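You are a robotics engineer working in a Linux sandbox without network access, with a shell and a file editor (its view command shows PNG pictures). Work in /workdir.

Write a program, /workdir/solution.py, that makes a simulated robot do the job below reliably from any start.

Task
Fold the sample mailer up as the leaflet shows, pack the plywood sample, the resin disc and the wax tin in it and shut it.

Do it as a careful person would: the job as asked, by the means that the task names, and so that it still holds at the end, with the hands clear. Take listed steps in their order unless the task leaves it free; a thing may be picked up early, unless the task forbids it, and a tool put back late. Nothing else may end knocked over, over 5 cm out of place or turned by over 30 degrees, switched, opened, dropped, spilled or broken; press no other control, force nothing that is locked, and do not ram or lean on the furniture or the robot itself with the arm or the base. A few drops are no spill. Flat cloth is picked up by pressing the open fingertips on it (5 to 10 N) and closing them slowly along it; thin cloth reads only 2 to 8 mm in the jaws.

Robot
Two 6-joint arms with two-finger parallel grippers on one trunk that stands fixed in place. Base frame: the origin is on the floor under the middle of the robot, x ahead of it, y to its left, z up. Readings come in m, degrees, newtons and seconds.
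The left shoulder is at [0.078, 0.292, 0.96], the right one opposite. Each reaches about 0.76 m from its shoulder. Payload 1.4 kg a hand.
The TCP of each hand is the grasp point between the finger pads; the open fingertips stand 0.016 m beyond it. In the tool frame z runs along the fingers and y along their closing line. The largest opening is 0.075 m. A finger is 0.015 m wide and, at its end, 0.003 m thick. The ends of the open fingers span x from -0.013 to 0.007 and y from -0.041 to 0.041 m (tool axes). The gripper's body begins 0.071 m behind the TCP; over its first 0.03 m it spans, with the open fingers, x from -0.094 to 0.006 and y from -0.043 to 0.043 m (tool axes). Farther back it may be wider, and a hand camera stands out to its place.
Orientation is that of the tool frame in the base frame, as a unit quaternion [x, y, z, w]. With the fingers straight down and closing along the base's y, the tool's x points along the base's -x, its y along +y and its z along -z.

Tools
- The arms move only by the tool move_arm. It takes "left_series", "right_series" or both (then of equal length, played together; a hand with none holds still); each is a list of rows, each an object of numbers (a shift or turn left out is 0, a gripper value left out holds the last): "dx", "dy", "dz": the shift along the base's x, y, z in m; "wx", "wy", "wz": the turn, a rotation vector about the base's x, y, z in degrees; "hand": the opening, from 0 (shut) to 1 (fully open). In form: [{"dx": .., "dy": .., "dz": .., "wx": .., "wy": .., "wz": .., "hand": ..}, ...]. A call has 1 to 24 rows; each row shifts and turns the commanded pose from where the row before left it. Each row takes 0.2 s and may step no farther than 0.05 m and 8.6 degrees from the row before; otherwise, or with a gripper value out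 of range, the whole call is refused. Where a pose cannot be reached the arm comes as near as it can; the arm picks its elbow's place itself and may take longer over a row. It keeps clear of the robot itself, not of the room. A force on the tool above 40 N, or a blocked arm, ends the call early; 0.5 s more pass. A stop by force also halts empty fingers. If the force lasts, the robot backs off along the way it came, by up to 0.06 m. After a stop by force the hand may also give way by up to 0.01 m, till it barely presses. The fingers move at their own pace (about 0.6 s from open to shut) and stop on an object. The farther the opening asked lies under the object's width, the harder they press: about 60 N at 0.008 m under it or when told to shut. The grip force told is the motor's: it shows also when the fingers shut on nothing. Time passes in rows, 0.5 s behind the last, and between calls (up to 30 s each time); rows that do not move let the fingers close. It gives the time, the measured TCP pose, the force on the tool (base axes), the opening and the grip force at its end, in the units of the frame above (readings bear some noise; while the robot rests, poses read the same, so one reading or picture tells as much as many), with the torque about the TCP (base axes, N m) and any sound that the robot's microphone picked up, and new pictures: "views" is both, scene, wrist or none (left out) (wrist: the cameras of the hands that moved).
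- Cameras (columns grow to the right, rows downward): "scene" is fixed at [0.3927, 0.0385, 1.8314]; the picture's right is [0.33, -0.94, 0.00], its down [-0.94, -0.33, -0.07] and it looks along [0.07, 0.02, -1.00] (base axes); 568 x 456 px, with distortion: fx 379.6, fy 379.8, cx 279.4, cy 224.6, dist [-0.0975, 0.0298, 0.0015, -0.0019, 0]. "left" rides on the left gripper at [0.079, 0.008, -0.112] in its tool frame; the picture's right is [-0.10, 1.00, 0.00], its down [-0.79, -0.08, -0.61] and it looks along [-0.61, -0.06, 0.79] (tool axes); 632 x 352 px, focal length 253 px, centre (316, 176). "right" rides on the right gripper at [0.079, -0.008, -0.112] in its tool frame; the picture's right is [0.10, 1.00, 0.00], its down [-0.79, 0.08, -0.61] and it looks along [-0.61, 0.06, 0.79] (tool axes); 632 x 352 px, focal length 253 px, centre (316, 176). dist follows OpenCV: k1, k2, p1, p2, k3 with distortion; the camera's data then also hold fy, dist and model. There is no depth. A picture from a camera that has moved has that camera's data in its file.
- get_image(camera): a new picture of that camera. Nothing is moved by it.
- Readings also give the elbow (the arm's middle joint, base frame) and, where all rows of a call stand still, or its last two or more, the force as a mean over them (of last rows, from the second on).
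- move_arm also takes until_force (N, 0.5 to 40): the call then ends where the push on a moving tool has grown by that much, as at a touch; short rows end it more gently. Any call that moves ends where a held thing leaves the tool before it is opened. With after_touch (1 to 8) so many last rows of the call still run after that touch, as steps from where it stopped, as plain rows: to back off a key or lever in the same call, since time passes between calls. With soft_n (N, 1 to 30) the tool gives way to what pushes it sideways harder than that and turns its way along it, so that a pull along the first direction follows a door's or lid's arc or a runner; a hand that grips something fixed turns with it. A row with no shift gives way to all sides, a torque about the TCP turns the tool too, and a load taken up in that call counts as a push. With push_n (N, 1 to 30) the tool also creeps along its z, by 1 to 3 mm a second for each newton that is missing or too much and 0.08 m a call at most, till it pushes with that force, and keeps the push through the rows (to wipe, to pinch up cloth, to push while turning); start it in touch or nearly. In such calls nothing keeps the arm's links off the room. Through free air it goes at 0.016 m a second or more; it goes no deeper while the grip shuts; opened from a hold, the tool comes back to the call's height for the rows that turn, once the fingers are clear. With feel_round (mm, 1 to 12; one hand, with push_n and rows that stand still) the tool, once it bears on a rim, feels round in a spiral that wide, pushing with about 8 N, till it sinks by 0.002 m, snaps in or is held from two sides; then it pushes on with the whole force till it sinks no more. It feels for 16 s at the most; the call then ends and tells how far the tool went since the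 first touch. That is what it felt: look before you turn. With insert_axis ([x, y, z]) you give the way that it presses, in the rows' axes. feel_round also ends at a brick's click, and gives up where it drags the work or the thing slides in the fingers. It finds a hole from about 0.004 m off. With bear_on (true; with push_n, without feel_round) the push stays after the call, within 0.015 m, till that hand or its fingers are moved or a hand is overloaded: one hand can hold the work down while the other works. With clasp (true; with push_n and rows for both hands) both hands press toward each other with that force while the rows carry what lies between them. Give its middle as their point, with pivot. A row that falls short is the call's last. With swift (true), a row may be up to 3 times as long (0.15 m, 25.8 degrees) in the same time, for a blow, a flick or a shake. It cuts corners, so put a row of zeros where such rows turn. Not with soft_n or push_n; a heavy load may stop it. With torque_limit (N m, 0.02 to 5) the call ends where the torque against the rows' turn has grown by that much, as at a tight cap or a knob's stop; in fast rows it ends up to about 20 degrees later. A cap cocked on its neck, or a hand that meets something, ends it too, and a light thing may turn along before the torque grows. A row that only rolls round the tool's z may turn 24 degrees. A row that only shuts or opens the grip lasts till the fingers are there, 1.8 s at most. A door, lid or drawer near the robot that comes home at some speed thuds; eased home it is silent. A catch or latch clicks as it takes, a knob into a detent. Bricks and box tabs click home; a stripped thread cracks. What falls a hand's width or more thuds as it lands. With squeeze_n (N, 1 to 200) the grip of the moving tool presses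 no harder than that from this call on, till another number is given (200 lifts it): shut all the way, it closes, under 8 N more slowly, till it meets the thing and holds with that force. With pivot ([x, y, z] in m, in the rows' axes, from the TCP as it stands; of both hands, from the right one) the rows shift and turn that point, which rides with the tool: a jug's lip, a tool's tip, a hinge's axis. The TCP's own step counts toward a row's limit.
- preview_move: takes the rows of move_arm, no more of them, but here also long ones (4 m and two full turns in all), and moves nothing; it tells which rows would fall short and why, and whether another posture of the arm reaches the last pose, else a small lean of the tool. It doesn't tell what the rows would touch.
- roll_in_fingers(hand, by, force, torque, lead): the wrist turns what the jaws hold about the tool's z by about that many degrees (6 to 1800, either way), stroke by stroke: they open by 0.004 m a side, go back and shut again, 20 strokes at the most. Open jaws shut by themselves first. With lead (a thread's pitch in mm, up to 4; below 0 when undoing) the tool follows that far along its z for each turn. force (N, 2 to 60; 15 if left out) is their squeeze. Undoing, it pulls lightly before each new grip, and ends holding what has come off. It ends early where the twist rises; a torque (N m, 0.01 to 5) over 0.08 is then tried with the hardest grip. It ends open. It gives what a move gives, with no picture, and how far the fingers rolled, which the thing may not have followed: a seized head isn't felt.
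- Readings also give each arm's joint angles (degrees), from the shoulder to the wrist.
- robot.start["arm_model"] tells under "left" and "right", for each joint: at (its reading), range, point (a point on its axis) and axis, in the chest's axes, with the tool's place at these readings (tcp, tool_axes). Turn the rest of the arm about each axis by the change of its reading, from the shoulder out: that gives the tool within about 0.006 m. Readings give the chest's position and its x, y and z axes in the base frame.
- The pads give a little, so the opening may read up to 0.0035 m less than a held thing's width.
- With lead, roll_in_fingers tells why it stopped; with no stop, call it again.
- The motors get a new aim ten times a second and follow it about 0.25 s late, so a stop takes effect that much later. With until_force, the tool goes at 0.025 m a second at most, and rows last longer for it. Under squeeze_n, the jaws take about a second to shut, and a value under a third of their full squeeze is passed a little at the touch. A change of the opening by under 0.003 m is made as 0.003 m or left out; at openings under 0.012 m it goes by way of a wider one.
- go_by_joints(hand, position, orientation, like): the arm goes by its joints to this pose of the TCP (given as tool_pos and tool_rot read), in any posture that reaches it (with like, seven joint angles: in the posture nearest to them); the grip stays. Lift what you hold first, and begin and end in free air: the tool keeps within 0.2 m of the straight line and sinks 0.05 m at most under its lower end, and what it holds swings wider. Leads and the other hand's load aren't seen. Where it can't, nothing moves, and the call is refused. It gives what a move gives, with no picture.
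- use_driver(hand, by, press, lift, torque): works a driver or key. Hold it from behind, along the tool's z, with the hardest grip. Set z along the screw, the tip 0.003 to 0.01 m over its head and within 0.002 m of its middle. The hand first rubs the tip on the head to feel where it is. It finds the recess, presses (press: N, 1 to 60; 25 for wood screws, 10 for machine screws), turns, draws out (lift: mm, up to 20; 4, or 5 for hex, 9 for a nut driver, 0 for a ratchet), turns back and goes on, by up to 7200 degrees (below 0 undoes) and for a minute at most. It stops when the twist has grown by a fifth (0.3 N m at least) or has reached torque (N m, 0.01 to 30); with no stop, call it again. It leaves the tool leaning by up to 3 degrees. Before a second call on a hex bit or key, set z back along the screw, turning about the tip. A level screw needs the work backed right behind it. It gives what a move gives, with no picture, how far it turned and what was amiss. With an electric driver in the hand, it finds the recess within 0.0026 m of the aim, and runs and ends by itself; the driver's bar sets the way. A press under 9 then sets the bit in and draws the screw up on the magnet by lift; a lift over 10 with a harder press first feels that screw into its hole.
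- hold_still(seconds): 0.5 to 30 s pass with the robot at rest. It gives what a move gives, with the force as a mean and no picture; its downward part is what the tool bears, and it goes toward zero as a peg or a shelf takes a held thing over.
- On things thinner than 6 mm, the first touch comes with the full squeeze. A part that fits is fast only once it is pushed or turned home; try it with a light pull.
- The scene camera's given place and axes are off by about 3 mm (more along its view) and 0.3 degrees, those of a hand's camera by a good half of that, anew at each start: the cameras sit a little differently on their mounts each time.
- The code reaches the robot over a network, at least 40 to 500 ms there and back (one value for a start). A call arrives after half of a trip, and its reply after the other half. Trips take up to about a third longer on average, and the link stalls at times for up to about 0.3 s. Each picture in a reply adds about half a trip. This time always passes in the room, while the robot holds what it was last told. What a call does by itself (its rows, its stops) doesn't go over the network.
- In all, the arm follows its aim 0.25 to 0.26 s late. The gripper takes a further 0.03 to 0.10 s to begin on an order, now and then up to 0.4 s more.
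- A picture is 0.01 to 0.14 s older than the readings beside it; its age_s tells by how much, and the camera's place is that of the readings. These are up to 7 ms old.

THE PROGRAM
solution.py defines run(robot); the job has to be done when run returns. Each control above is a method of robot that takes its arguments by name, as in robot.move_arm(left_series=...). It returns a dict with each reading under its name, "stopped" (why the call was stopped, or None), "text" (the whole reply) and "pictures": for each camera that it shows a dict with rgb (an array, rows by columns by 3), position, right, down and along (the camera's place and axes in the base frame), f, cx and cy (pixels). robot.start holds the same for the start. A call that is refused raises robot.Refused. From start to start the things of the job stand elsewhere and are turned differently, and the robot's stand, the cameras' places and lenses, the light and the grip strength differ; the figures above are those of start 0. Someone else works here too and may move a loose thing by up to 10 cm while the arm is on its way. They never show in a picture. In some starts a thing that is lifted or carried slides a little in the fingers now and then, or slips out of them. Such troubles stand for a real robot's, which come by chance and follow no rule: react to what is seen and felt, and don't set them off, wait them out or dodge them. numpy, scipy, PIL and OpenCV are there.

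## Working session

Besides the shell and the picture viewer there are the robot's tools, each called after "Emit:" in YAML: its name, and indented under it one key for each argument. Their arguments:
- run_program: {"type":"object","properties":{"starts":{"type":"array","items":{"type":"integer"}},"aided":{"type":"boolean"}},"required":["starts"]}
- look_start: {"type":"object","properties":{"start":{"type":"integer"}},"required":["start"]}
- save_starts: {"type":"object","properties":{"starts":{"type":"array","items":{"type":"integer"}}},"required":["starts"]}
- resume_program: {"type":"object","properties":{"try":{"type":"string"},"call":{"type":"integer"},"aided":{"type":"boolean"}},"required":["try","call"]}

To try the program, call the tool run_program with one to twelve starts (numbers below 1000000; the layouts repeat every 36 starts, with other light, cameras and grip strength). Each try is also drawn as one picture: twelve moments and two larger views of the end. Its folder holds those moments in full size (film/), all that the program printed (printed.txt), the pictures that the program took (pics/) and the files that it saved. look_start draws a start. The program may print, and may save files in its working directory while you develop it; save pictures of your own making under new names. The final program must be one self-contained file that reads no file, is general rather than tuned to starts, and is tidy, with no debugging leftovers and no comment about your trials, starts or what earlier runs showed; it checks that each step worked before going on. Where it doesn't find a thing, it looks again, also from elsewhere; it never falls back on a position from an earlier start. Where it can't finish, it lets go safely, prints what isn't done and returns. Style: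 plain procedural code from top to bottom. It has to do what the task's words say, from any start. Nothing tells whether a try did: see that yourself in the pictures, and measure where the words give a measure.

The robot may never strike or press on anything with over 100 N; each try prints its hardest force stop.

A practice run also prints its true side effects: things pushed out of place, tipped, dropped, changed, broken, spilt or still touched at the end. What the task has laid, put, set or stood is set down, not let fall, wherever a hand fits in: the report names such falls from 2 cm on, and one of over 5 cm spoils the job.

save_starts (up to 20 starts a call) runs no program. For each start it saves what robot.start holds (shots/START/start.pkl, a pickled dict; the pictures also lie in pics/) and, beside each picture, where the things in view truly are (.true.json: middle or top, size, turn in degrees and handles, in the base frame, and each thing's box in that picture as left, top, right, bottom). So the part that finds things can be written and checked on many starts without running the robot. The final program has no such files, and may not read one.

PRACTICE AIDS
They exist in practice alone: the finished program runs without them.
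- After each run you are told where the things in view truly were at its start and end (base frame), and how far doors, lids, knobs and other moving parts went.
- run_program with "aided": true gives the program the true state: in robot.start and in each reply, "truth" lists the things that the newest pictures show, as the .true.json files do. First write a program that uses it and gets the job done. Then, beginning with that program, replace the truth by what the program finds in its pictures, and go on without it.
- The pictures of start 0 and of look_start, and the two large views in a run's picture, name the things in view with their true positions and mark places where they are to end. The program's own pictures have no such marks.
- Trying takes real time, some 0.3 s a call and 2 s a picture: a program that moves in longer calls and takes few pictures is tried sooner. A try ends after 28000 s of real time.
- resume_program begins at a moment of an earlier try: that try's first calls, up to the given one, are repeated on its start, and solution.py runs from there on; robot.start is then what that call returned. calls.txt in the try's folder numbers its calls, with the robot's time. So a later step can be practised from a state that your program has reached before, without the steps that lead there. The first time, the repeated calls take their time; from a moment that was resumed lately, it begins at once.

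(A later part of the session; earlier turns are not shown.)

```bash
cd /workdir && cat src/a_model.py src/b_see.py
```

```text
"""Folds the sample mailer as its leaflet shows, packs the three samples in it and shuts it.

The samples are put aside and the flat blank is pushed before the robot. One hand then holds the card down while the
other bends each crease far enough that it springs back to square: front and back walls, ears, and the side walls,
whose tabs click into the bottom. The samples are set in, the lid's wings and flap are bent, and the flap is tucked
in. After each step a model of the mailer is fitted to the pictures, and a step that has not worked is done again.
"""
import cv2
import numpy as np
from scipy.spatial.transform import Rotation

# Lengths are in mm and angles in degrees. The mailer's own frame has its origin on the table under the middle of
# the bottom panel, x along the box (left end negative), y towards the lid and z up.
TABLE = 740.0
CARD = 2.6
HANDS = ("left", "right")
SIDE = {"left": 1, "right": -1}
OTHER = {"left": "right", "right": "left"}
DOWN = np.diag([-1.0, 1.0, -1.0])
TIP = np.array([1.0, 0.0, 14.0])
FINGER_END = np.array([[x, y, z] for z, xs, ys in ((14, (-5, 7), (0, 2.3)), (-12, (-25.6, 7.7), (0, 6.4)))
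                       for x in xs for y in ys])
RANGE = np.array([[-148, 173], [-88, 118], [16, 175], [-88, 88], [2, 178], [-118, 118]], float)
S = {}


class Trouble(Exception):
    pass


def turn(vector):
    """Rotation matrix of a rotation vector."""
    angle = np.radians(np.sqrt(np.dot(vector, vector)))
    if angle < 1e-9:
        return np.eye(3)
    x, y, z = np.radians(vector) / angle
    k = np.array([[0, -z, y], [z, 0, -x], [-y, x, 0]])
    return np.eye(3) + np.sin(angle) * k + (1 - np.cos(angle)) * k @ k


def turn_between(a, b):
    return np.degrees(Rotation.from_matrix(b @ a.T).as_rotvec())


def wrap(angle):
    return (angle + 180) % 360 - 180


def sin(angle):
    return np.sin(np.radians(angle))


def cos(angle):
    return np.cos(np.radians(angle))


# ---------------------------------------------------------------- the arms

def forward(hand, q):
    """TCP position, tool axes, and a point and the axis of each joint."""
    s = SIDE[hand]
    points = np.array([[60, 0, 919], [80, 0, 960], [80, 0, 1224], [325, 0, 1284], [325, 0, 1210], [325, 0, 1175],
                       [281, 0, 1043.7]]) + [0, 300 * s, 0]
    axes = np.array([[0, 0, -s], [0, 1, 0], [0, 1, 0], [0, 1, 0], [s, 0, 0], [0, 0, s]], float)
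    tool = DOWN
    for j, angle in enumerate(q - np.array([0, 0, 90, 90, 90, 0])):
        r = turn(axes[j] * angle)
        points[j + 1:] = points[j] + (points[j + 1:] - points[j]) @ r.T
        axes[j + 1:] = axes[j + 1:] @ r.T
        tool = r @ tool
    return points[6], tool, points[:6], axes


def inverse(hand, position, tool):
    """Joint angles for a TCP pose; the elbow comes out under its range where the pose is too far away."""
    s = SIDE[hand]
    wrist = position - tool @ [44, 0, 166.3] - [60, 300 * s, 960]
    bearing = np.degrees(np.arctan2(wrist[1], wrist[0]))
    pitch, lean, roll = Rotation.from_matrix(turn([0, 0, -bearing]) @ tool @ DOWN).as_euler("YXZ", degrees=True)
    out, up = np.hypot(wrist[0], wrist[1]) + 74 * sin(pitch) - 20, wrist[2] + 74 * cos(pitch)
    bend = np.degrees(np.arccos(np.clip((out ** 2 + up ** 2 - 264 ** 2 - 252.24 ** 2) / (2 * 264 * 252.24), -1, 1)))
    shoulder = np.degrees(np.arctan2(out, up) - np.arctan2(252.24 * sin(bend), 264 + 252.24 * cos(bend)))
    elbow = bend + 13.76
    return np.array([-s * bearing, shoulder, elbow, 180 + pitch - shoulder - elbow, 90 + s * lean, s * roll])


def hand_hulls(opening):
    """Convex pieces of the gripper, in the tool frame."""
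    sections = [(14, -5, 2.3), (-12, -25.6, 6.4), (-60, -60, 24), (-71, -80, 24)]
    pieces = [np.array([[x, y, z] for x in (-94, 6) for y in (-45, 45) for z in (-71, -101)], float)]
    for s in (1, -1):
        for pair in (sections[:2], sections[1:]):
            pieces.append(np.array([[x, s * (opening / 2 + y), z] for z, back, thick in pair
                                    for x in (back, 6) for y in (0, thick)], float))
    return pieces


# ---------------------------------------------------------------- the mailer

def die_cut():
    """Each panel's parent, a point and the axis of its crease, and its outline when flat."""
    notch = [(-11 * cos(a), -104 + 11 * sin(a)) for a in range(0, 181, 30)]
    panels = {
        "bottom": (None, None, None, [(-98.2, -46.5), (98.2, -46.5), (98.2, 46.5), (-98.2, 46.5)]),
        "front": ("bottom", (0, -46.5), (-1, 0), [(-94.8, -104), *notch, (94.8, -104), (94.8, -46.5), (-94.8, -46.5)]),
        "back": ("bottom", (0, 46.5), (1, 0), [(-94.8, 46.5), (94.8, 46.5), (94.8, 104.5), (-94.8, 104.5)]),
        "lid": ("back", (0, 104.5), (1, 0), [(-87, 104.5), (87, 104.5), (87, 194.3), (-87, 194.3)]),
        "flap": ("lid", (0, 194.3), (1, 0), [(-81, 194.3), (81, 194.3), (81, 226), (78, 236), (71, 243), (61, 246),
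                                             (-61, 246), (-71, 243), (-78, 236), (-81, 226)])}
    ear = [(94.8, 50), (135.5, 50), (135.5, 87), (112, 102), (94.8, 102)]
    wing = [(87, 107), (100, 112), (113, 121), (126, 135), (135.5, 150), (135.5, 171), (87, 187)]
    for hand in HANDS:
        s = -SIDE[hand]
        for name, parent, crease, corners in [
                ("front ear", "front", 94.8, [(x, -y) for x, y in ear[::-1]]),
                ("back ear", "back", 94.8, ear),
                ("wing", "lid", 87, wing),
                ("outer", "bottom", 98.2, [(98.2, -47.5), (156.2, -47.5), (156.2, 47.5), (98.2, 47.5)]),
                ("top", hand + " outer", 156.2, [(156.2, -44), (163.1, -44), (163.1, 44), (156.2, 44)]),
                ("inner", hand + " top", 163.1, [(163.1, -43.5), (219, -41), (219, 41), (163.1, 43.5)])]:
            panels[hand + " " + name] = (parent, (s * crease, 0), (0, -s), [(s * x, y) for x, y in corners[::s]])
    return {name: (parent, point and np.array([*point, CARD / 2]), axis and np.array([*axis, 0.0]),
                   np.array([[x, y, CARD / 2] for x, y in corners]))
            for name, (parent, point, axis, corners) in panels.items()}


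PANELS = die_cut()
CREASES = list(PANELS)[1:]


def panel_frames(angles):
    """For each panel the turn and shift that take it from flat to folded, in the mailer's frame."""
    frames = {"bottom": (np.eye(3), np.zeros(3))}
    for name in CREASES:
        parent, point, axis, _ = PANELS[name]
        r, (above, shift) = turn(axis * angles.get(name, 0.0)), frames[parent]
        frames[name] = (above @ r, above @ (point - r @ point) + shift)
    return frames


def edge_samples():
    """Points along all panels' edges, the outward direction at each, and the panel's number."""
    points, normals, owners = [], [], []
    for k, (_, _, _, corners) in enumerate(PANELS.values()):
        for a, b in zip(corners, np.roll(corners, -1, 0)):
            length = np.linalg.norm(b - a)
            count = max(1, int(length / 4))
            for i in range(count):
                points.append(a + (b - a) * (i + 0.5) / count)
                normals.append(np.array([b[1] - a[1], a[0] - b[0], 0]) / length)
                owners.append(k)
    return np.array(points), np.array(normals), np.array(owners)


def carried_by(crease):
    """Which panels move when this crease is bent."""
    names = {crease}
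    for name in CREASES:
        if PANELS[name][0] in names:
            names.add(name)
    return np.array([name in names for name in PANELS])


EDGE, EDGE_NORMAL, EDGE_PANEL = edge_samples()
CARRIED = np.array([carried_by(name)[EDGE_PANEL] for name in CREASES])


# ---------------------------------------------------------------- seeing
# One state vector, with its covariance, holds the mailer's pose and creases, the offsets of each arm's joints, the
# errors of the cameras' mounts, and the play that is new in each picture. Every picture refines it.

POSE = slice(0, 3)
FOLDS = slice(3, 19)
OFFSETS = {"left": slice(19, 25), "right": slice(25, 31)}
MOUNT = {"left": slice(31, 37), "right": slice(37, 43), "scene": slice(43, 49)}
PLAY = slice(49, 55)


def start_state():
    spread = np.zeros(55)
    spread[POSE], spread[FOLDS], spread[PLAY] = (10, 10, 3), 0.3, (0.3, 0.3, 0.3, 0.6, 0.6, 0.6)
    spread[MOUNT["scene"]] = 0.3, 0.3, 0.3, 3, 3, 4
    for hand in HANDS:
        spread[OFFSETS[hand]] = 0.5, 0.5, 0.7, 2, 2, 2.5
        spread[MOUNT[hand]] = 0.2, 0.2, 0.2, 1.6, 1.6, 1.6
    S.update(x=np.zeros(55), cov=np.diag(spread ** 2), grey={}, sighted=set())


def folds():
    return dict(zip(CREASES, S["x"][FOLDS]))


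def reset(index, value, spread):
    S["x"][index] = value
    S["cov"][index, :] = S["cov"][:, index] = 0
    S["cov"][index, index] = spread ** 2


def expect(angles, spread):
    """Says where creases should stand now, and how sure that is."""
    for name, angle in angles.items():
        reset(FOLDS.start + CREASES.index(name), angle, spread)


def may_have_slid(distance, angle):
    S["cov"][POSE, POSE] += np.diag([distance, distance, angle]) ** 2


def mailer_frame():
    x, y, yaw = S["x"][POSE]
    return turn([0, 0, yaw]), np.array([x, y, TABLE])


def joints(hand):
    return np.delete(np.array(S["reply"][hand + "_joint angles"], float), 2)


def read_pose(hand):
    reply = S["reply"]
    return np.array(reply[hand + "_tool_pos"]) * 1000, Rotation.from_quat(reply[hand + "_tool_rot"]).as_matrix()


def true_arm(hand):
    """The arm as it truly stands: its reading, put right by the joints' offsets."""
    position, tool = read_pose(hand)
    plain, plain_tool, _, _ = forward(hand, joints(hand))
    true, true_tool, points, axes = forward(hand, joints(hand) + S["x"][OFFSETS[hand]])
    return position + true - plain, true_tool @ plain_tool.T @ tool, points, axes


def camera(name, picture):
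    """Where the camera truly is, and the twists (state index, axis, point) by which the state moves it."""
    axes = np.array([picture["right"], picture["down"], picture["along"]], float).T
    place, mount, twists = np.array(picture["position"]) * 1000, S["x"][MOUNT[name]], []
    if name in HANDS:
        position, tool = read_pose(name)
        true, true_tool, points, joint_axes = true_arm(name)
        play = S["x"][PLAY]
        r = turn(play[:3]) @ true_tool @ tool.T
        place, axes = true + play[3:] + r @ (place - position), r @ axes
        twists += [(OFFSETS[name].start + j, joint_axes[j], points[j]) for j in range(6)]
        twists += [(PLAY.start + j, np.eye(3)[j % 3], true if j < 3 else None) for j in range(6)]
    twists += [(MOUNT[name].start + j, axes[:, j % 3], place if j < 3 else None) for j in range(6)]
    return {"place": place + axes @ mount[3:], "axes": axes @ turn(mount[:3]), "twists": twists,
            "f": np.array([picture["f"], picture.get("fy", picture["f"])]),
            "centre": np.array([picture["cx"], picture["cy"]]), "dist": picture.get("dist"),
            "shape": picture["rgb"].shape[:2]}


def project(cam, points):
    rays = (points - cam["place"]) @ cam["axes"]
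    flat = rays[..., :2] / np.maximum(rays[..., 2:], 5.0)
    if cam["dist"] is not None:
        k1, k2, p1, p2, k3 = cam["dist"]
        x, y = flat[..., 0], flat[..., 1]
        r2 = np.minimum(x * x + y * y, 1.6)
        gain = 1 + k1 * r2 + k2 * r2 ** 2 + k3 * r2 ** 3
        flat = np.stack([x * gain + 2 * p1 * x * y + p2 * (r2 + 2 * x * x),
                         y * gain + p1 * (r2 + 2 * y * y) + 2 * p2 * x * y], -1)
    return flat * cam["f"] + cam["centre"]


def sample(image, pixels):
    pixels = np.clip(pixels, -9000, 9000).astype(np.float32)
    return cv2.remap(image, pixels[..., 0], pixels[..., 1], cv2.INTER_LINEAR, borderValue=np.nan)


def paint(mask, cam, points, convex=True):
    """Fills the picture of a polygon, or of a convex body, as far as it lies before the camera."""
    depth = (points - cam["place"]) @ cam["axes"][:, 2] - 10
    kept = []
    for i in range(len(points)):
        if depth[i] >= 0:
            kept.append(points[i])
        for j in range(i) if convex else [(i + 1) % len(points)]:
            if depth[i] * depth[j] < 0:
                kept.append(points[i] + (points[j] - points[i]) * depth[i] / (depth[i] - depth[j]))
    if len(kept) > 2:
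        pixels = np.round(np.clip(project(cam, np.array(kept)), -20000, 20000) * 4).astype(np.int32)
        cv2.fillPoly(mask, [cv2.convexHull(pixels) if convex else pixels], 1, shift=2)


def robot_mask(name, cam):
    """The pixels that the robot's own arms may cover."""
    mask = np.zeros(cam["shape"], np.uint8)
    ball = np.array([[x, y, z] for x in (-1, 0, 1) for y in (-1, 0, 1) for z in (-1, 0, 1) if (x + y + z) % 2], float)
    ball /= np.linalg.norm(ball, axis=1)[:, None]
    for hand in HANDS:
        position, tool, points, axes = true_arm(hand)
        for piece in hand_hulls(S["reply"][hand + "_opening"] * 1000):
            paint(mask, cam, position + (piece + (hand != name) * 3 * np.sign(piece - piece.mean(0))) @ tool.T)
        if hand != name:
            rods = [(points[1], points[2], 55), (points[2], points[3], 55), (points[3], points[4], 70),
                    (points[4], position + tool @ [-44, 0, -110], 50),
                    (points[4], points[4] + 65 * SIDE[hand] * axes[4], 48),
                    (position + tool @ [0, 0, -125], position + tool @ [85, 0, -118], 22)]
            for a, b, radius in rods:
                paint(mask, cam, np.vstack([a + radius * ball, b + radius * ball]))
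    if name in HANDS:
        mask[255:, 170:470] = 1
    else:
        paint(mask, cam, np.array([[x, y, z] for x in (-130, 168) for y in (-400, 400) for z in (850, 920)], float))
    return cv2.dilate(mask, np.ones((9, 9) if name in HANDS else (3, 3))) > 0


def view_of(name, picture):
    """A picture's camera and its logarithmic colours, NaN behind the robot."""
    cam = camera(name, picture)
    logs = np.log(cv2.GaussianBlur(picture["rgb"].astype(np.float32), (0, 0), 0.7) + 2)
    logs[robot_mask(name, cam)] = np.nan
    return {"name": name, "cam": cam, "logs": logs}


def from_above(view, xs, ys, height=0.0):
    """The view's colours on a level grid: rows along x, columns along y."""
    points = np.stack([*np.meshgrid(xs, ys, indexing="ij"), np.full((len(xs), len(ys)), TABLE + height)], -1)
    logs = sample(view["logs"], project(view["cam"], points))
    logs[(points - view["cam"]["place"]) @ view["cam"]["axes"][:, 2] < 25] = np.nan
    return logs


def hues(view, logs):
    """How much redder than blue, and greener than red, these colours are than the table: the same in shade."""
    if view["name"] not in S["grey"]:
        table = from_above(view, np.arange(360, 550, 4), np.arange(-440, 440, 4)).reshape(-1, 3)
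        table = table[table.min(1) > 3.4] @ np.array([[1, -1], [0, 1], [-1, 0]])
        if len(table) < 300:
            return np.zeros((2, *logs.shape[:-1]), np.float32) * np.nan
        S["grey"][view["name"]] = np.median(table[abs(table[:, 0] - np.percentile(table[:, 0], 15)) < 0.13], 0)
    red, green = S["grey"][view["name"]].astype(np.float32)
    return logs[..., 0] - logs[..., 2] - red, logs[..., 1] - logs[..., 0] - green


def card_map(view, logs):
    """1 on card, 0 on the grey table, NaN behind the robot."""
    card = np.clip(hues(view, logs)[0] / 0.38, 0, 1)
    card[logs.max(-1) < 3] = 0
    return card


def silhouette(cam, angles):
    """The pixels that the mailer covers with its creases at these angles, and the panels' frames."""
    r, origin = mailer_frame()
    frames = [(r @ a, r @ b + origin) for a, b in panel_frames(angles).values()]
    mask = np.zeros(cam["shape"], np.uint8)
    for (a, b), (_, _, _, corners) in zip(frames, PANELS.values()):
        for face in (-CARD / 2, CARD / 2):
            paint(mask, cam, (corners + [0, 0, face]) @ a.T + b, convex=False)
    return mask, frames


def outline(cam):
    """The points of the mailer's outline in this view: places, pixels, outward directions, sample numbers."""
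    mask, frames = silhouette(cam, folds())
    turns, shifts = np.array([a for a, _ in frames])[EDGE_PANEL], np.array([b for _, b in frames])[EDGE_PANEL]
    points = np.einsum("nij,nj->ni", turns, EDGE) + shifts
    outward, face = np.einsum("nij,nj->ni", turns, EDGE_NORMAL), turns[:, :, 2]
    pixels = project(cam, points)
    along = project(cam, points + np.cross(face, outward)) - pixels
    stride = np.linalg.norm(along, axis=1) + 1e-9
    normals = np.c_[along[:, 1], -along[:, 0]] / stride[:, None]
    normals *= np.sign(((project(cam, points + outward) - pixels) * normals).sum(1))[:, None]
    points = points + face * CARD / 2 * np.sign(((project(cam, points + face) - pixels) * normals).sum(1))[:, None]
    pixels = project(cam, points)
    beyond = sample(mask.astype(np.float32), pixels[:, None] + normals[:, None] * np.array([2.5, 5])[:, None])
    seen = np.flatnonzero((beyond.max(1) < 0.3) & ((points - cam["place"]) @ cam["axes"][:, 2] > 25) & (stride > 0.1))
    return points[seen], pixels[seen], normals[seen], seen


def slopes(cam, points, pixels, normals, seen):
    """How far each outline point moves along its direction, in pixels, for each element of the state."""
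    gradient = np.stack([((project(cam, points + 0.1 * e) - pixels) * normals).sum(1) / 0.1 for e in np.eye(3)], 1)
    r, origin = mailer_frame()
    frames = panel_frames(folds())
    table = np.zeros((len(points), len(S["x"])))
    table[:, :2] = gradient[:, :2]
    table[:, 2] = np.radians(np.cross(points - origin, gradient)[:, 2])
    for k, name in enumerate(CREASES):
        (a, b), (_, point, axis, _) = frames[name], PANELS[name]
        lever = points - origin - r @ (a @ point + b)
        table[:, FOLDS.start + k] = np.radians(np.cross(lever, gradient) @ (r @ a @ axis)) * CARRIED[k, seen]
    for index, axis, point in cam["twists"]:
        table[:, index] = -(gradient @ axis if point is None else np.radians(np.cross(points - point, gradient) @ axis))
    return table


def find_edges(card, pixels, normals, reach):
    """The nearest step from card to no card along each direction, within reach: its distance and strength."""
    steps = np.arange(-reach.max() - 2, reach.max() + 2.1, 0.5)
    profile = sample(card, pixels[:, None] + steps[None, :, None] * normals[:, None])
    drop, steps = np.nan_to_num(profile[:, :-8] - profile[:, 8:]), steps[4:-4]
    best = (drop * (abs(steps) <= reach[:, None]) * (1 - 0.3 * abs(steps) / reach[:, None])).argmax(1)
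    strength = drop[np.arange(len(best)), best] * (abs(steps[best]) <= reach)
    weight = np.clip(drop - 0.6 * strength[:, None], 0, 1) * (abs(np.arange(len(steps)) - best[:, None]) < 7)
    return (weight * steps).sum(1) / (weight.sum(1) + 1e-9), strength


def refine(name, picture, card, prior, reaches):
    """Fits the state to the picture's edges.

    Returns the information matrix, the number of outline points that are matched, and which are not hidden."""
    inverse_cov = np.linalg.inv(S["cov"])
    for limit in reaches:
        cam = camera(name, picture)
        points, pixels, normals, seen = outline(cam)
        if len(seen) < 8:
            return inverse_cov, 0, np.zeros(1)
        table = slopes(cam, points, pixels, normals, seen)
        reach = np.clip(2.5 * np.sqrt(((table @ S["cov"]) * table).sum(1)) + 2, 3, limit)
        gap, strength = find_edges(card, pixels, normals, reach)
        found, step = strength > 0.35, np.zeros(len(prior))
        for _ in range(4):
            weight = found * 0.3 / (1 + ((gap - table @ step) / np.maximum(0.8, reach / 4)) ** 2)
            information = inverse_cov + table.T @ (table * weight[:, None])
            step = np.linalg.solve(information, table.T @ (weight * gap) + inverse_cov @ (prior - S["x"]))
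        S["x"] = S["x"] + step
    visible = np.isfinite(sample(card, pixels[:, None] + normals[:, None] * np.array([-3, 3])[:, None]).sum(1))
    return information, (found & (abs(gap - table @ step) < 1.8)).sum(), visible


def rough_aim(name, picture, card):
    """A first guess at a wrist's offsets, from a search for the turn that puts card inside the outline."""
    cam = camera(name, picture)
    points, pixels, normals, seen = outline(cam)
    table = slopes(cam, points, pixels, normals, seen)[:, OFFSETS[name]][:, 3:]
    guesses = np.stack(np.meshgrid(*[np.arange(-7, 7.1, 1.0)] * 3), -1).reshape(-1, 3)
    moved = pixels + (guesses @ table.T)[..., None] * normals
    score = np.nansum(sample(card, moved - 6 * normals) - sample(card, moved + 6 * normals), 1)
    S["x"][OFFSETS[name]][3:] += guesses[np.argmax(score - 0.2 * (guesses ** 2).sum(1))]


def sight_fingers(hand, picture):
    """Finds how the camera sits on its mount, from where the open fingers show in its picture."""
    dark = -np.log(cv2.GaussianBlur(picture["rgb"].astype(np.float32).mean(2), (0, 0), 0.6) + 8)
    position, tool, _, _ = true_arm(hand)
    shift = S["x"][MOUNT[hand]][3:]
    for reach in (10.0, 7.0, 4.0, 3.0, 2.0):
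        cam, points, normals = camera(hand, picture), [], []
        for side in (1, -1):
            corners = position + (FINGER_END + [0, S["reply"][hand + "_opening"] * 500, 0]) * [1, side, 1] @ tool.T
            pixels = project(cam, corners)
            ring = cv2.convexHull(pixels.astype(np.float32), returnPoints=False)[:, 0]
            for i, j in zip(ring, np.roll(ring, -1)):
                edge, length = pixels[j] - pixels[i], np.linalg.norm(pixels[j] - pixels[i])
                count = max(1, int(length / 3)) if min(i, j) < 4 else 0
                points += [corners[i] + (corners[j] - corners[i]) * (k + 0.5) / count for k in range(count)]
                normals += [np.array([edge[1], -edge[0]]) / length] * count
        points, normals = np.array(points), np.array(normals)
        pixels = project(cam, points)
        table = np.stack([((project(cam, points - axis) - pixels) * normals).sum(1) for axis in cam["axes"].T], 1)
        gap, strength = find_edges(dark, pixels, normals, np.full(len(points), reach))
        weight = (strength > 0.15) / (1 + (gap / (reach / 2)) ** 2)
        shift += np.linalg.solve(table.T @ (table * weight[:, None]) + 0.2 * np.eye(3),
                                 table.T @ (weight * gap) - 0.2 * shift)
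    for j in range(3):
        reset(MOUNT[hand].start + 3 + j, shift[j], 0.5 if weight.mean() > 0.5 else 1.6)


def use_picture(name, picture):
    """Refines the state from one picture; says which share of the outline lay where it should, None if hidden."""
    first = name in HANDS and name not in S["sighted"]
    for j, spread in enumerate((0.3, 0.3, 0.3, 0.6, 0.6, 0.6)):
        reset(PLAY.start + j, 0.0, spread)
    if first:
        sight_fingers(name, picture)
    view = view_of(name, picture)
    card, prior = card_map(view, view["logs"]), S["x"].copy()
    if first:
        rough_aim(name, picture, card)
    information, count, visible = refine(name, picture, card, prior, (24, 18, 13, 9, 6, 4, 3, 3))
    share = count / max(1, visible.sum())
    if visible.mean() < 0.3 and share < 0.8 or count < 20 or share < 0.5:
        S["x"] = prior
        return None if visible.mean() < 0.3 else 0.0
    S["cov"] = np.linalg.inv(information)
    S["sighted"].add(name)
    return share


def coverage(pictures, guesses):
    """For each set of angles, how much more card than table the mailer would cover in the pictures."""
    scores = np.zeros(len(guesses))
    for name, picture in pictures.items():
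        view = view_of(name, picture)
        cam = view["cam"]
        area = min(np.linalg.norm(cam["place"] - mailer_frame()[1]) / cam["f"][0], 1.5) ** 2
        evidence = area * np.nan_to_num(2 * card_map(view, view["logs"]) - 1)
        scores += [evidence[silhouette(cam, {**folds(), **guess})[0] > 0].sum() for guess in guesses]
    return scores


def belief():
    return {"x": S["x"].copy(), "cov": S["cov"].copy()}


def recall(state):
    S.update(x=state["x"].copy(), cov=state["cov"].copy())


def use_pictures(pictures, guesses):
    """Refines the state from several pictures, starting from a guess if that explains them far better.

    Returns the share of the outline that was matched in each picture that has it in view."""
    def fit(guess):
        recall(before)
        expect(guess, 6)
        matched = [use_picture(name, picture) for name, picture in pictures.items()]
        return [share for share in matched if share is not None] or [0.0]

    before = belief()
    shares = fit({})
    if not guesses:
        return shares
    scores, kept = coverage(pictures, [{}, *guesses]), belief()
    if scores.max() > scores[0] + 350:
        note('guess', guesses[scores[1:].argmax()], round(scores.max() - scores[0]))
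        return fit(guesses[scores[1:].argmax()])
    if min(shares) < 0.7:
        recall(before)
        anew = fit(guesses[coverage(pictures, guesses).argmax()])
        note('rival', shares, anew, round(coverage(pictures, [{}])[0] - scores[0]))
        if coverage(pictures, [{}])[0] - scores[0] + 1500 * (sum(anew) - sum(shares)) > 350:
            return anew
        recall(kept)
    return shares


def photo(name):
    reply = S["robot"].get_image(camera=name)
    S["clicks"] += reply["text"].count("click")
    return reply["pictures"][name]


def shoot(name):
    return view_of(name, photo(name))


def look(*names, guesses=()):
    """Takes new pictures and refines the state from them, as use_pictures does.

    guesses are the ways in which creases may stand if the last step went wrong. A mailer that is not where it
    was is sought all over the table."""
    pictures, before = {name: photo(name) for name in names}, belief()
    shares = use_pictures(pictures, guesses)
    if names[0] != "scene" and shares[0] < 0.6:
        recall(before)
        may_have_slid(6, 2)
        return look("scene", *names, guesses=guesses)
    if names[0] == "scene" and shares[0] < 0.8:
        near = belief()
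        recall(before)
        if find_mailer(view_of("scene", pictures["scene"])) > 0.3:
            anew = use_pictures(pictures, guesses)
            note('sought', S["x"][POSE], np.array(anew) * 100, 'near', near["x"][POSE], np.array(shares) * 100)
            if anew[0] > max(0.8, shares[0] + 0.1):
                return anew
        recall(near)
    return shares
```

```bash
cd /workdir && cat src/c_move.py src/d_find.py
```

```text
# ---------------------------------------------------------------- moving
# A pose is (TCP position, tool axes, opening), truly, in the base frame.

def take(reply):
    S["reply"] = reply
    S["clicks"] += reply["text"].count("click")
    return reply


def command_for(hand, position, tool):
    """The pose to ask for so that the hand truly gets to this one, or as near as its joints allow."""
    outward = (position - [60, 300 * SIDE[hand], 0]) * [1, 1, 0]
    for back in range(0, 90, 2):
        q = inverse(hand, position - back * outward / np.linalg.norm(outward), tool) - S["x"][OFFSETS[hand]]
        if q[2] > RANGE[2, 0] + 8:
            break
    return forward(hand, np.clip(q, RANGE[:, 0] + 3, RANGE[:, 1] - 3))[:2]


def aimed(hand):
    """The true pose that the hand was last sent to."""
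    position, tool, opening = S["sent"][hand]
    return (*forward(hand, inverse(hand, position, tool) + S["x"][OFFSETS[hand]])[:2], opening)


def margin(hand, pose):
    """Degrees left to the nearest joint limit at this pose."""
    q = inverse(hand, pose[0], pose[1]) - S["x"][OFFSETS[hand]]
    return min((q - RANGE[:, 0]).min(), (RANGE[:, 1] - q).min())


def move(speed=150.0, **paths):
    """Takes one hand or both through their lists of poses, in step."""
    options = {key: paths.pop(key) for key in list(paths) if key not in HANDS}
    rows = {hand: [] for hand in paths}
    for k in range(max(len(path) for path in paths.values())):
        legs, count = {}, 1.0
        for hand, path in paths.items():
            position, tool, opening = path[min(k, len(path) - 1)]
            position, tool = command_for(hand, position, tool)
            shift, spin = position - S["sent"][hand][0], turn_between(S["sent"][hand][1], tool)
            count = max(count, np.linalg.norm(shift) / (0.2 * speed), np.linalg.norm(spin) / 8.4)
            legs[hand], S["sent"][hand] = (shift, spin, opening), (position, tool, opening)
        count = int(np.ceil(count - 1e-6))
        for hand, (shift, spin, opening) in legs.items():
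            values = [*(shift / count / 1000), *(spin / count), min(1.0, opening / 75)]
            rows[hand] += [dict(zip(("dx", "dy", "dz", "wx", "wy", "wz", "hand"), map(float, values)))] * count
    for first in range(0, max(len(series) for series in rows.values()), 24):
        reply = take(S["robot"].move_arm(**{hand + "_series": series[first:first + 24]
                                            for hand, series in rows.items()}, **options))
        if reply["stopped"] or "out of reach" in reply["text"]:
            if not reply["stopped"]:
                wait(0.6)
            for hand in HANDS if reply["stopped"] else paths:
                S["sent"][hand] = (*read_pose(hand), S["sent"][hand][2])
            return False
    return True


def shifted(pose, shift):
    return pose[0] + shift, pose[1], pose[2]


def press(hand, force, stiffness=6.0, reach=26.0):
    """Lowers a hand in small steps till it bears on something with this force; False if it meets nothing firm."""
    top, depth = aimed(hand), 0.0
    while depth < reach:
        missing = force - lift_force(hand)
        if missing < -4 or missing < 2 and true_arm(hand)[0][2] > top[0][2] - depth + 0.8:
            return True
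        depth += np.clip(missing / stiffness, 1.0, 3.5)
        if not go(hand, shifted(top, [0, 0, -depth]), speed=40):
            break
    return False


def held(heading, lean=0.0, toward=0.0):
    """Tool axes: the camera looks along heading, and the hand leans from upright towards a direction."""
    return turn([-lean * sin(toward), lean * cos(toward), 0]) @ turn([0, 0, heading]) @ DOWN


def at(hand, tip, tool, opening=0.0, finger=0):
    """A pose given in the mailer's frame as for the right hand, mirrored for the left.

    tip is the place of the middle between the fingertips, or, with finger, of the pad's end on that side."""
    position = np.array(tip, float) - tool @ (TIP + [0, finger * opening / 2, 0])
    if hand == "left":
        position, tool = position * [-1, 1, 1], np.diag([-1.0, 1, 1]) @ tool @ np.diag([1.0, -1, 1])
    r, origin = mailer_frame()
    return origin + r @ position, r @ tool, opening


def local(hand, pose, finger=0):
    """Where the fingertip is in this pose, in the terms of at()."""
    r, origin = mailer_frame()
    side = -SIDE[hand]
    return r.T @ (pose[0] + pose[1] @ (TIP + [0, side * finger * pose[2] / 2, 0]) - origin) * [side, 1, 1]


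def tip_of(hand, finger=0):
    return local(hand, (*true_arm(hand)[:2], S["reply"][hand + "_opening"] * 1000), finger)


def wrist_balls(hand, pose):
    """The hand and its wrist as balls: centre and radius."""
    position, tool, _ = pose
    _, _, points, axes = forward(hand, inverse(hand, position, tool))
    gripper = np.array([[-3, 0, 0, 14], [-14, 0, -40, 26], [-20, 22, -86, 30], [-20, -22, -86, 30], [-68, 22, -86, 30],
                        [-68, -22, -86, 30], [-44, 0, -130, 40], [30, 0, -125, 18], [78, 0, -120, 22]], float)
    motors = [[*points[4], 45], [*(points[3] + points[4]) / 2, 45], [*(points[4] + 60 * SIDE[hand] * axes[4]), 36]]
    return np.vstack([np.c_[position + gripper[:, :3] @ tool.T, gripper[:, 3]], motors])


def reachable(hand, pose):
    """Whether the arm gets to this pose with its joints off their limits and its wrist off the chest."""
    if margin(hand, pose) < 5:
        return False
    wrist = wrist_balls(hand, pose)
    beyond = np.maximum(0, np.c_[wrist[:, 0] - 168, abs(wrist[:, 1]) - 400, abs(wrist[:, 2] - 885) - 35])
    return (np.linalg.norm(beyond, axis=1) - wrist[:, 3]).min() > 20


def go(hand, *poses, speed=150.0, **options):
    return move(speed, **{hand: list(poses)}, **options)


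def finger_skin(opening):
    """Points on the surface of both fingers, in the tool frame."""
    z = np.arange(14, -60, -1.5)
    back, thick = (np.interp(-z, (-14, 12, 60), values) for values in ((-5, -25.6, -60), (2.3, 6.4, 24)))
    return np.vstack([np.c_[back + (7 - back) * a, s * (opening / 2 + thick * b), z]
                      for a in (0, 0.33, 0.67, 1) for b in (0, 1) for s in (1, -1)])


def against(hand, panel, spot, angles, tool, gap=0.0, opening=0.0, finger=0, level=False):
    """The pose in which a finger just touches a panel's outer face, its tip opposite a spot of the flat blank.

    As in at(), all is given as for the right hand. With level, the finger is not put lower than the spot."""
    r, shift = panel_frames(angles)[panel]
    away = -r[:, 2]
    if level and away[2] < 0:
        away = away * [1, 1, 0] / np.hypot(*away[:2])
    skin, ray = finger_skin(opening), r.T @ away
    skin = [*spot, 0] + (skin[finger * skin[:, 1] >= 0] - TIP - [0, finger * opening / 2, 0]) @ (r.T @ tool).T
    backs = -skin[:, 2] / ray[2]
    corners = cv2.convexHull(PANELS[panel][3][:, :2].astype(np.float32))[:, 0]
    runs, offsets = np.roll(corners, -1, 0) - corners, (skin + backs[:, None] * ray)[:, None, :2] - corners
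    inside = (runs[:, 0] * offsets[..., 1] - runs[:, 1] * offsets[..., 0] >= 0).all(1)
    return at(hand, r @ [*spot, 0] + shift + away * (backs[inside].max(initial=0) + gap), tool, opening, finger)


def hold(hand, spot, tool, force=22):
    """Presses the card down at a spot, and keeps pressing while the other hand works."""
    for _ in range(3):
        place = at(hand, (*spot, 6), tool)[0]
        go(hand, at(hand, (*spot, 70), tool))
        may_have_slid(1, 0.5)
        look(hand)
        if np.linalg.norm(at(hand, (*spot, 6), tool)[0] - place) < 10:
            break
        let_go(hand, 40)
    go(hand, at(hand, (*spot, 6), tool))
    if not (press(hand, force) or press(hand, force, 10)):
        raise Trouble(f"the {hand} hand cannot hold the mailer down")


def wait(seconds):
    take(S["robot"].hold_still(seconds=seconds))


def lift_force(hand):
    return S["reply"][hand + "_force"][2]


def let_go(hand, rise=50.0):
    go(hand, shifted(aimed(hand), [0, 0, rise]))


def follow(hand, poses, lead=(0, 0, 0), speed=120):
    """Takes a hand through these poses against a load: each aim leads its pose by what the hand trailed before.

    Returns False, at once, where the hand is blocked."""
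    lead = np.array(lead, float)
    for pose in poses:
        arrived = go(hand, shifted(pose, lead), speed=speed) or "left the tool" in S["reply"]["text"]
        miss = pose[0] - true_arm(hand)[0]
        if not arrived or miss[2] < -7:
            return False
        lead = np.clip(lead + 0.8 * miss, [-28, -28, -7], [28, 28, 10])
    return True


# ---------------------------------------------------------------- finding things on the table

PLY, DISC, TIN = "plywood sample", "resin disc", "wax tin"
SIZE = {PLY: (45, 70), DISC: (44, 44), TIN: (48, 48)}
HEIGHT = {PLY: 18, DISC: 16, TIN: 18}
CELL = 4.0
XS, YS = np.arange(0, 930, CELL), np.arange(-660, 661, CELL)


def filled(shape, polygons):
    """A mask of polygons that are given in rows and columns."""
    mask = np.zeros(shape, np.uint8)
    for polygon in polygons:
        cv2.fillPoly(mask, [np.round(polygon[:, 1::-1] * 8).astype(np.int32)], 1, shift=3)
    return mask


def shadow_of_mailer(cam, yaw, height=0.0):
    """The mailer's panels as the camera sees them against a level plane, counted from the mailer's origin."""
    origin, r = mailer_frame()[1], turn([0, 0, yaw])
    eye, polygons = cam["place"] - origin, []
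    for (a, b), (_, _, _, corners) in zip(panel_frames(folds()).values(), PANELS.values()):
        points = (corners @ a.T + b) @ r.T
        polygons.append(eye + (points - eye) * (eye[2] - height) / np.maximum(eye[2] - points[:, 2:], 15))
    return polygons


def find_mailer(view):
    """Searches the whole table for the mailer's outline and sets its pose; returns how well it fits, up to 1."""
    logs = from_above(view, XS, YS)
    evidence = np.nan_to_num(2 * card_map(view, logs) - 1)
    evidence[(XS < S.get("edge", 0))[:, None] | np.zeros(len(YS), bool)] = 0
    evidence, best = np.pad(evidence, 70), (-1.0,)
    for yaw in range(-180, 180, 4) if folds()["front"] < 15 else range(-138, -41, 4):
        inside = filled((141, 141), [polygon / CELL + 70 for polygon in shadow_of_mailer(view["cam"], yaw)])
        ring = cv2.dilate(inside, np.ones((11, 11))) - inside
        score = cv2.matchTemplate(evidence, np.float32(inside / inside.sum() - ring / ring.sum()), cv2.TM_CCORR) / 2
        i, j = np.unravel_index(score.argmax(), score.shape)
        best = max(best, (score[i, j], XS[i], YS[j], yaw))
    for index, spread in enumerate((6, 6, 3)):
        reset(index, best[1 + index], spread)
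    return best[0]


def find_table_edge(views):
    """The x of the table's front edge: where the table's grey gives way to the floor and the robot's base."""
    xs, ys, votes = np.arange(130, 420, 2.0), np.arange(-440, 441, CELL), 0
    for view in views:
        logs = from_above(view, xs, ys)
        red = hues(view, logs)[0]
        grey = abs(red) < 0.11
        level = np.median(logs[..., 1][grey & (xs > 330)[:, None]])
        votes += np.where(grey & (abs(logs[..., 1] - level) < 0.45), 1, np.where(red < 0.32, -1, 0)).sum(1)
    return xs[np.cumsum(votes).argmin()]


def find_leaflet(view):
    """A mask of the table where the leaflet stands."""
    logs = from_above(view, XS, YS)
    red, far = hues(view, logs)[0], (XS > 500)[:, None]
    level = np.median(logs[..., 1][(abs(red) < 0.11) & (abs(XS - 480) < 90)[:, None] & (abs(YS) < 400)])
    white = cv2.morphologyEx(np.uint8(far & (logs[..., 1] > level + 0.3) & (red < 0.25)), cv2.MORPH_OPEN,
                             np.ones((3, 3)))
    count, labels, stats, _ = cv2.connectedComponentsWithStats(cv2.dilate(white, np.ones((5, 5))))
    if count < 2 or stats[1:, 4].max() < 600:
        return np.zeros(white.shape, np.uint8)
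    cells = np.argwhere((labels == 1 + stats[1:, 4].argmax()) & (white > 0))
    return filled(white.shape, [cv2.convexHull(cells.astype(np.int32))[:, 0].astype(float)])


def leaflet_at(y, spread):
    """The x at which the leaflet begins, about this y."""
    return XS[S["leaflet"][:, abs(YS - y) < spread].any(1)].min(initial=900)


def footprint(item, yaw):
    """The item's outline about its middle."""
    width, length = SIZE[item]
    if item == PLY:
        points = np.array([[-1, -1], [1, -1], [1, 1], [-1, 1]]) * [width / 2, length / 2]
    else:
        points = np.array([[cos(a), sin(a)] for a in range(0, 360, 15)]) * width / 2
    return points @ turn([0, 0, yaw])[:2, :2].T


def free_room(without=()):
    """For each cell of the table, the distance to the leaflet or the nearest sample."""
    taken = S["leaflet"] | filled(S["leaflet"].shape, [(footprint(item, yaw) + [x - XS[0], y - YS[0]]) / CELL
                                                       for item, (x, y, yaw) in S["items"].items()
                                                       if item not in without])
    return np.minimum(cv2.distanceTransform(1 - taken, cv2.DIST_L2, 5), 500) * CELL


def room_at(room, places):
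    """The free room at places that are given as complex numbers."""
    return room[np.clip(np.round((places.real - XS[0]) / CELL).astype(int), 0, len(XS) - 1),
                np.clip(np.round((places.imag - YS[0]) / CELL).astype(int), 0, len(YS) - 1)]


def item_map(item, view, xs, ys, height):
    """On a level grid, 1 where the colour is the item's, else 0, and NaN behind the robot."""
    logs = from_above(view, xs, ys, height)
    red, green = hues(view, logs)
    if item == TIN:
        return np.clip((green - 0.15) / 0.3, 0, 1) * (logs[..., 1] > 3.3)
    if item == DISC:
        return np.clip((-green - 0.26) / 0.15, 0, 1) * (red > 0.5) * (logs[..., 0] > 3.6)
    corner, step = mailer_frame()[1] - [xs[0], ys[0], 0], xs[1] - xs[0]
    card = filled(red.shape, [(polygon + corner) / step
                              for polygon in shadow_of_mailer(view["cam"], S["x"][POSE][2], height)])
    card = cv2.dilate(card, np.ones((int(4 / step) * 2 + 1,) * 2)) > 0
    wood = np.where(card, (red + green - 0.255) / 0.05, (red - 0.12) / 0.15)
    return np.clip(wood, 0, 1) * (green > -0.36) * (red > 0.12) * (logs[..., 0] > 3.4)


def fit_item(item, view, near, reach, step, level, hidden):
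    """The best match of an item's outline within reach of a place: its score, up to 1, and its x, y and yaw."""
    half, middle = int(66 / step), level + HEIGHT[item] / 2
    xs, ys = (np.arange(centre - reach - 66, centre + reach + 66.5, step) for centre in near[:2])
    evidence = np.nan_to_num(item_map(item, view, xs, ys, middle), nan=hidden).astype(np.float32)
    eye, best = view["cam"]["place"] - [*near[:2], TABLE], (-1.0,)
    places = xs[:, None] + 1j * ys
    usable = ((room_at(free_room(SIZE), places) > 15) & (places.real > S["edge"])
              & (abs(places - 60 - 300j * np.sign(ys)) < 730))
    for yaw in [0] if item != PLY else np.arange(-90, 90, 6) if hidden == 0 else near[2] + np.arange(-8, 9):
        rims = [eye[:2] + (footprint(item, yaw) - eye[:2]) * (eye[2] - middle) / max(eye[2] - z, 20)
                for z in (level, level + HEIGHT[item])]
        hull = cv2.convexHull(np.float32(np.vstack(rims)))[:, 0]
        inside = filled((2 * half + 1,) * 2, [hull * (1 - step / 50) / step + half])
        ring = cv2.dilate(inside, cv2.getStructuringElement(cv2.MORPH_ELLIPSE, (int(9 / step) * 2 + 1,) * 2)) - inside
        score = cv2.matchTemplate(evidence, np.float32(inside / inside.sum() - ring / ring.sum()), cv2.TM_CCORR)
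        score *= usable[half:-half, half:-half]
        i, j = np.unravel_index(score.argmax(), score.shape)
        best = max(best, (score[i, j], xs[i + half], ys[j + half], yaw))
    return best[0], np.array(best[1:], float)


def find_item(item, view, near=(440, 0), reach=560, level=0.0):
    """Where an item lies in this view: how well it fits, up to 1, and its x, y and yaw."""
    score, place = fit_item(item, view, near, reach, 3.0, level, 0.0)
    return score, fit_item(item, view, place, 12, 1.0, level, 0.5)[1]


def find_in_box(item, view):
    """As find_item, on the box's floor. That has the plywood's hue, so the plywood is found by its light top."""
    origin = mailer_frame()[1]
    if item != PLY:
        return find_item(item, view, origin, 75, CARD)
    xs, ys = origin[0] + np.arange(-80, 81), origin[1] + np.arange(-125, 126)
    light = from_above(view, xs, ys, CARD + HEIGHT[PLY])[..., 1]
    light, best = np.nan_to_num(light, nan=np.nanmedian(light)), (-1.0,)
    for yaw in S["x"][POSE][2] + np.arange(-30, 31, 3):
        top = filled((101, 101), [footprint(PLY, yaw) + 50])
        rim, ring = top - cv2.erode(top, np.ones((7, 7))), cv2.dilate(top, np.ones((7, 7))) - top
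        score = cv2.matchTemplate(light, np.float32(rim / rim.sum() - ring / ring.sum()), cv2.TM_CCORR)
        i, j = np.unravel_index(score.argmax(), score.shape)
        best = max(best, (score[i, j], xs[i + 50], ys[j + 50], yaw))
    return 1.5 * best[0], np.array(best[1:])
```

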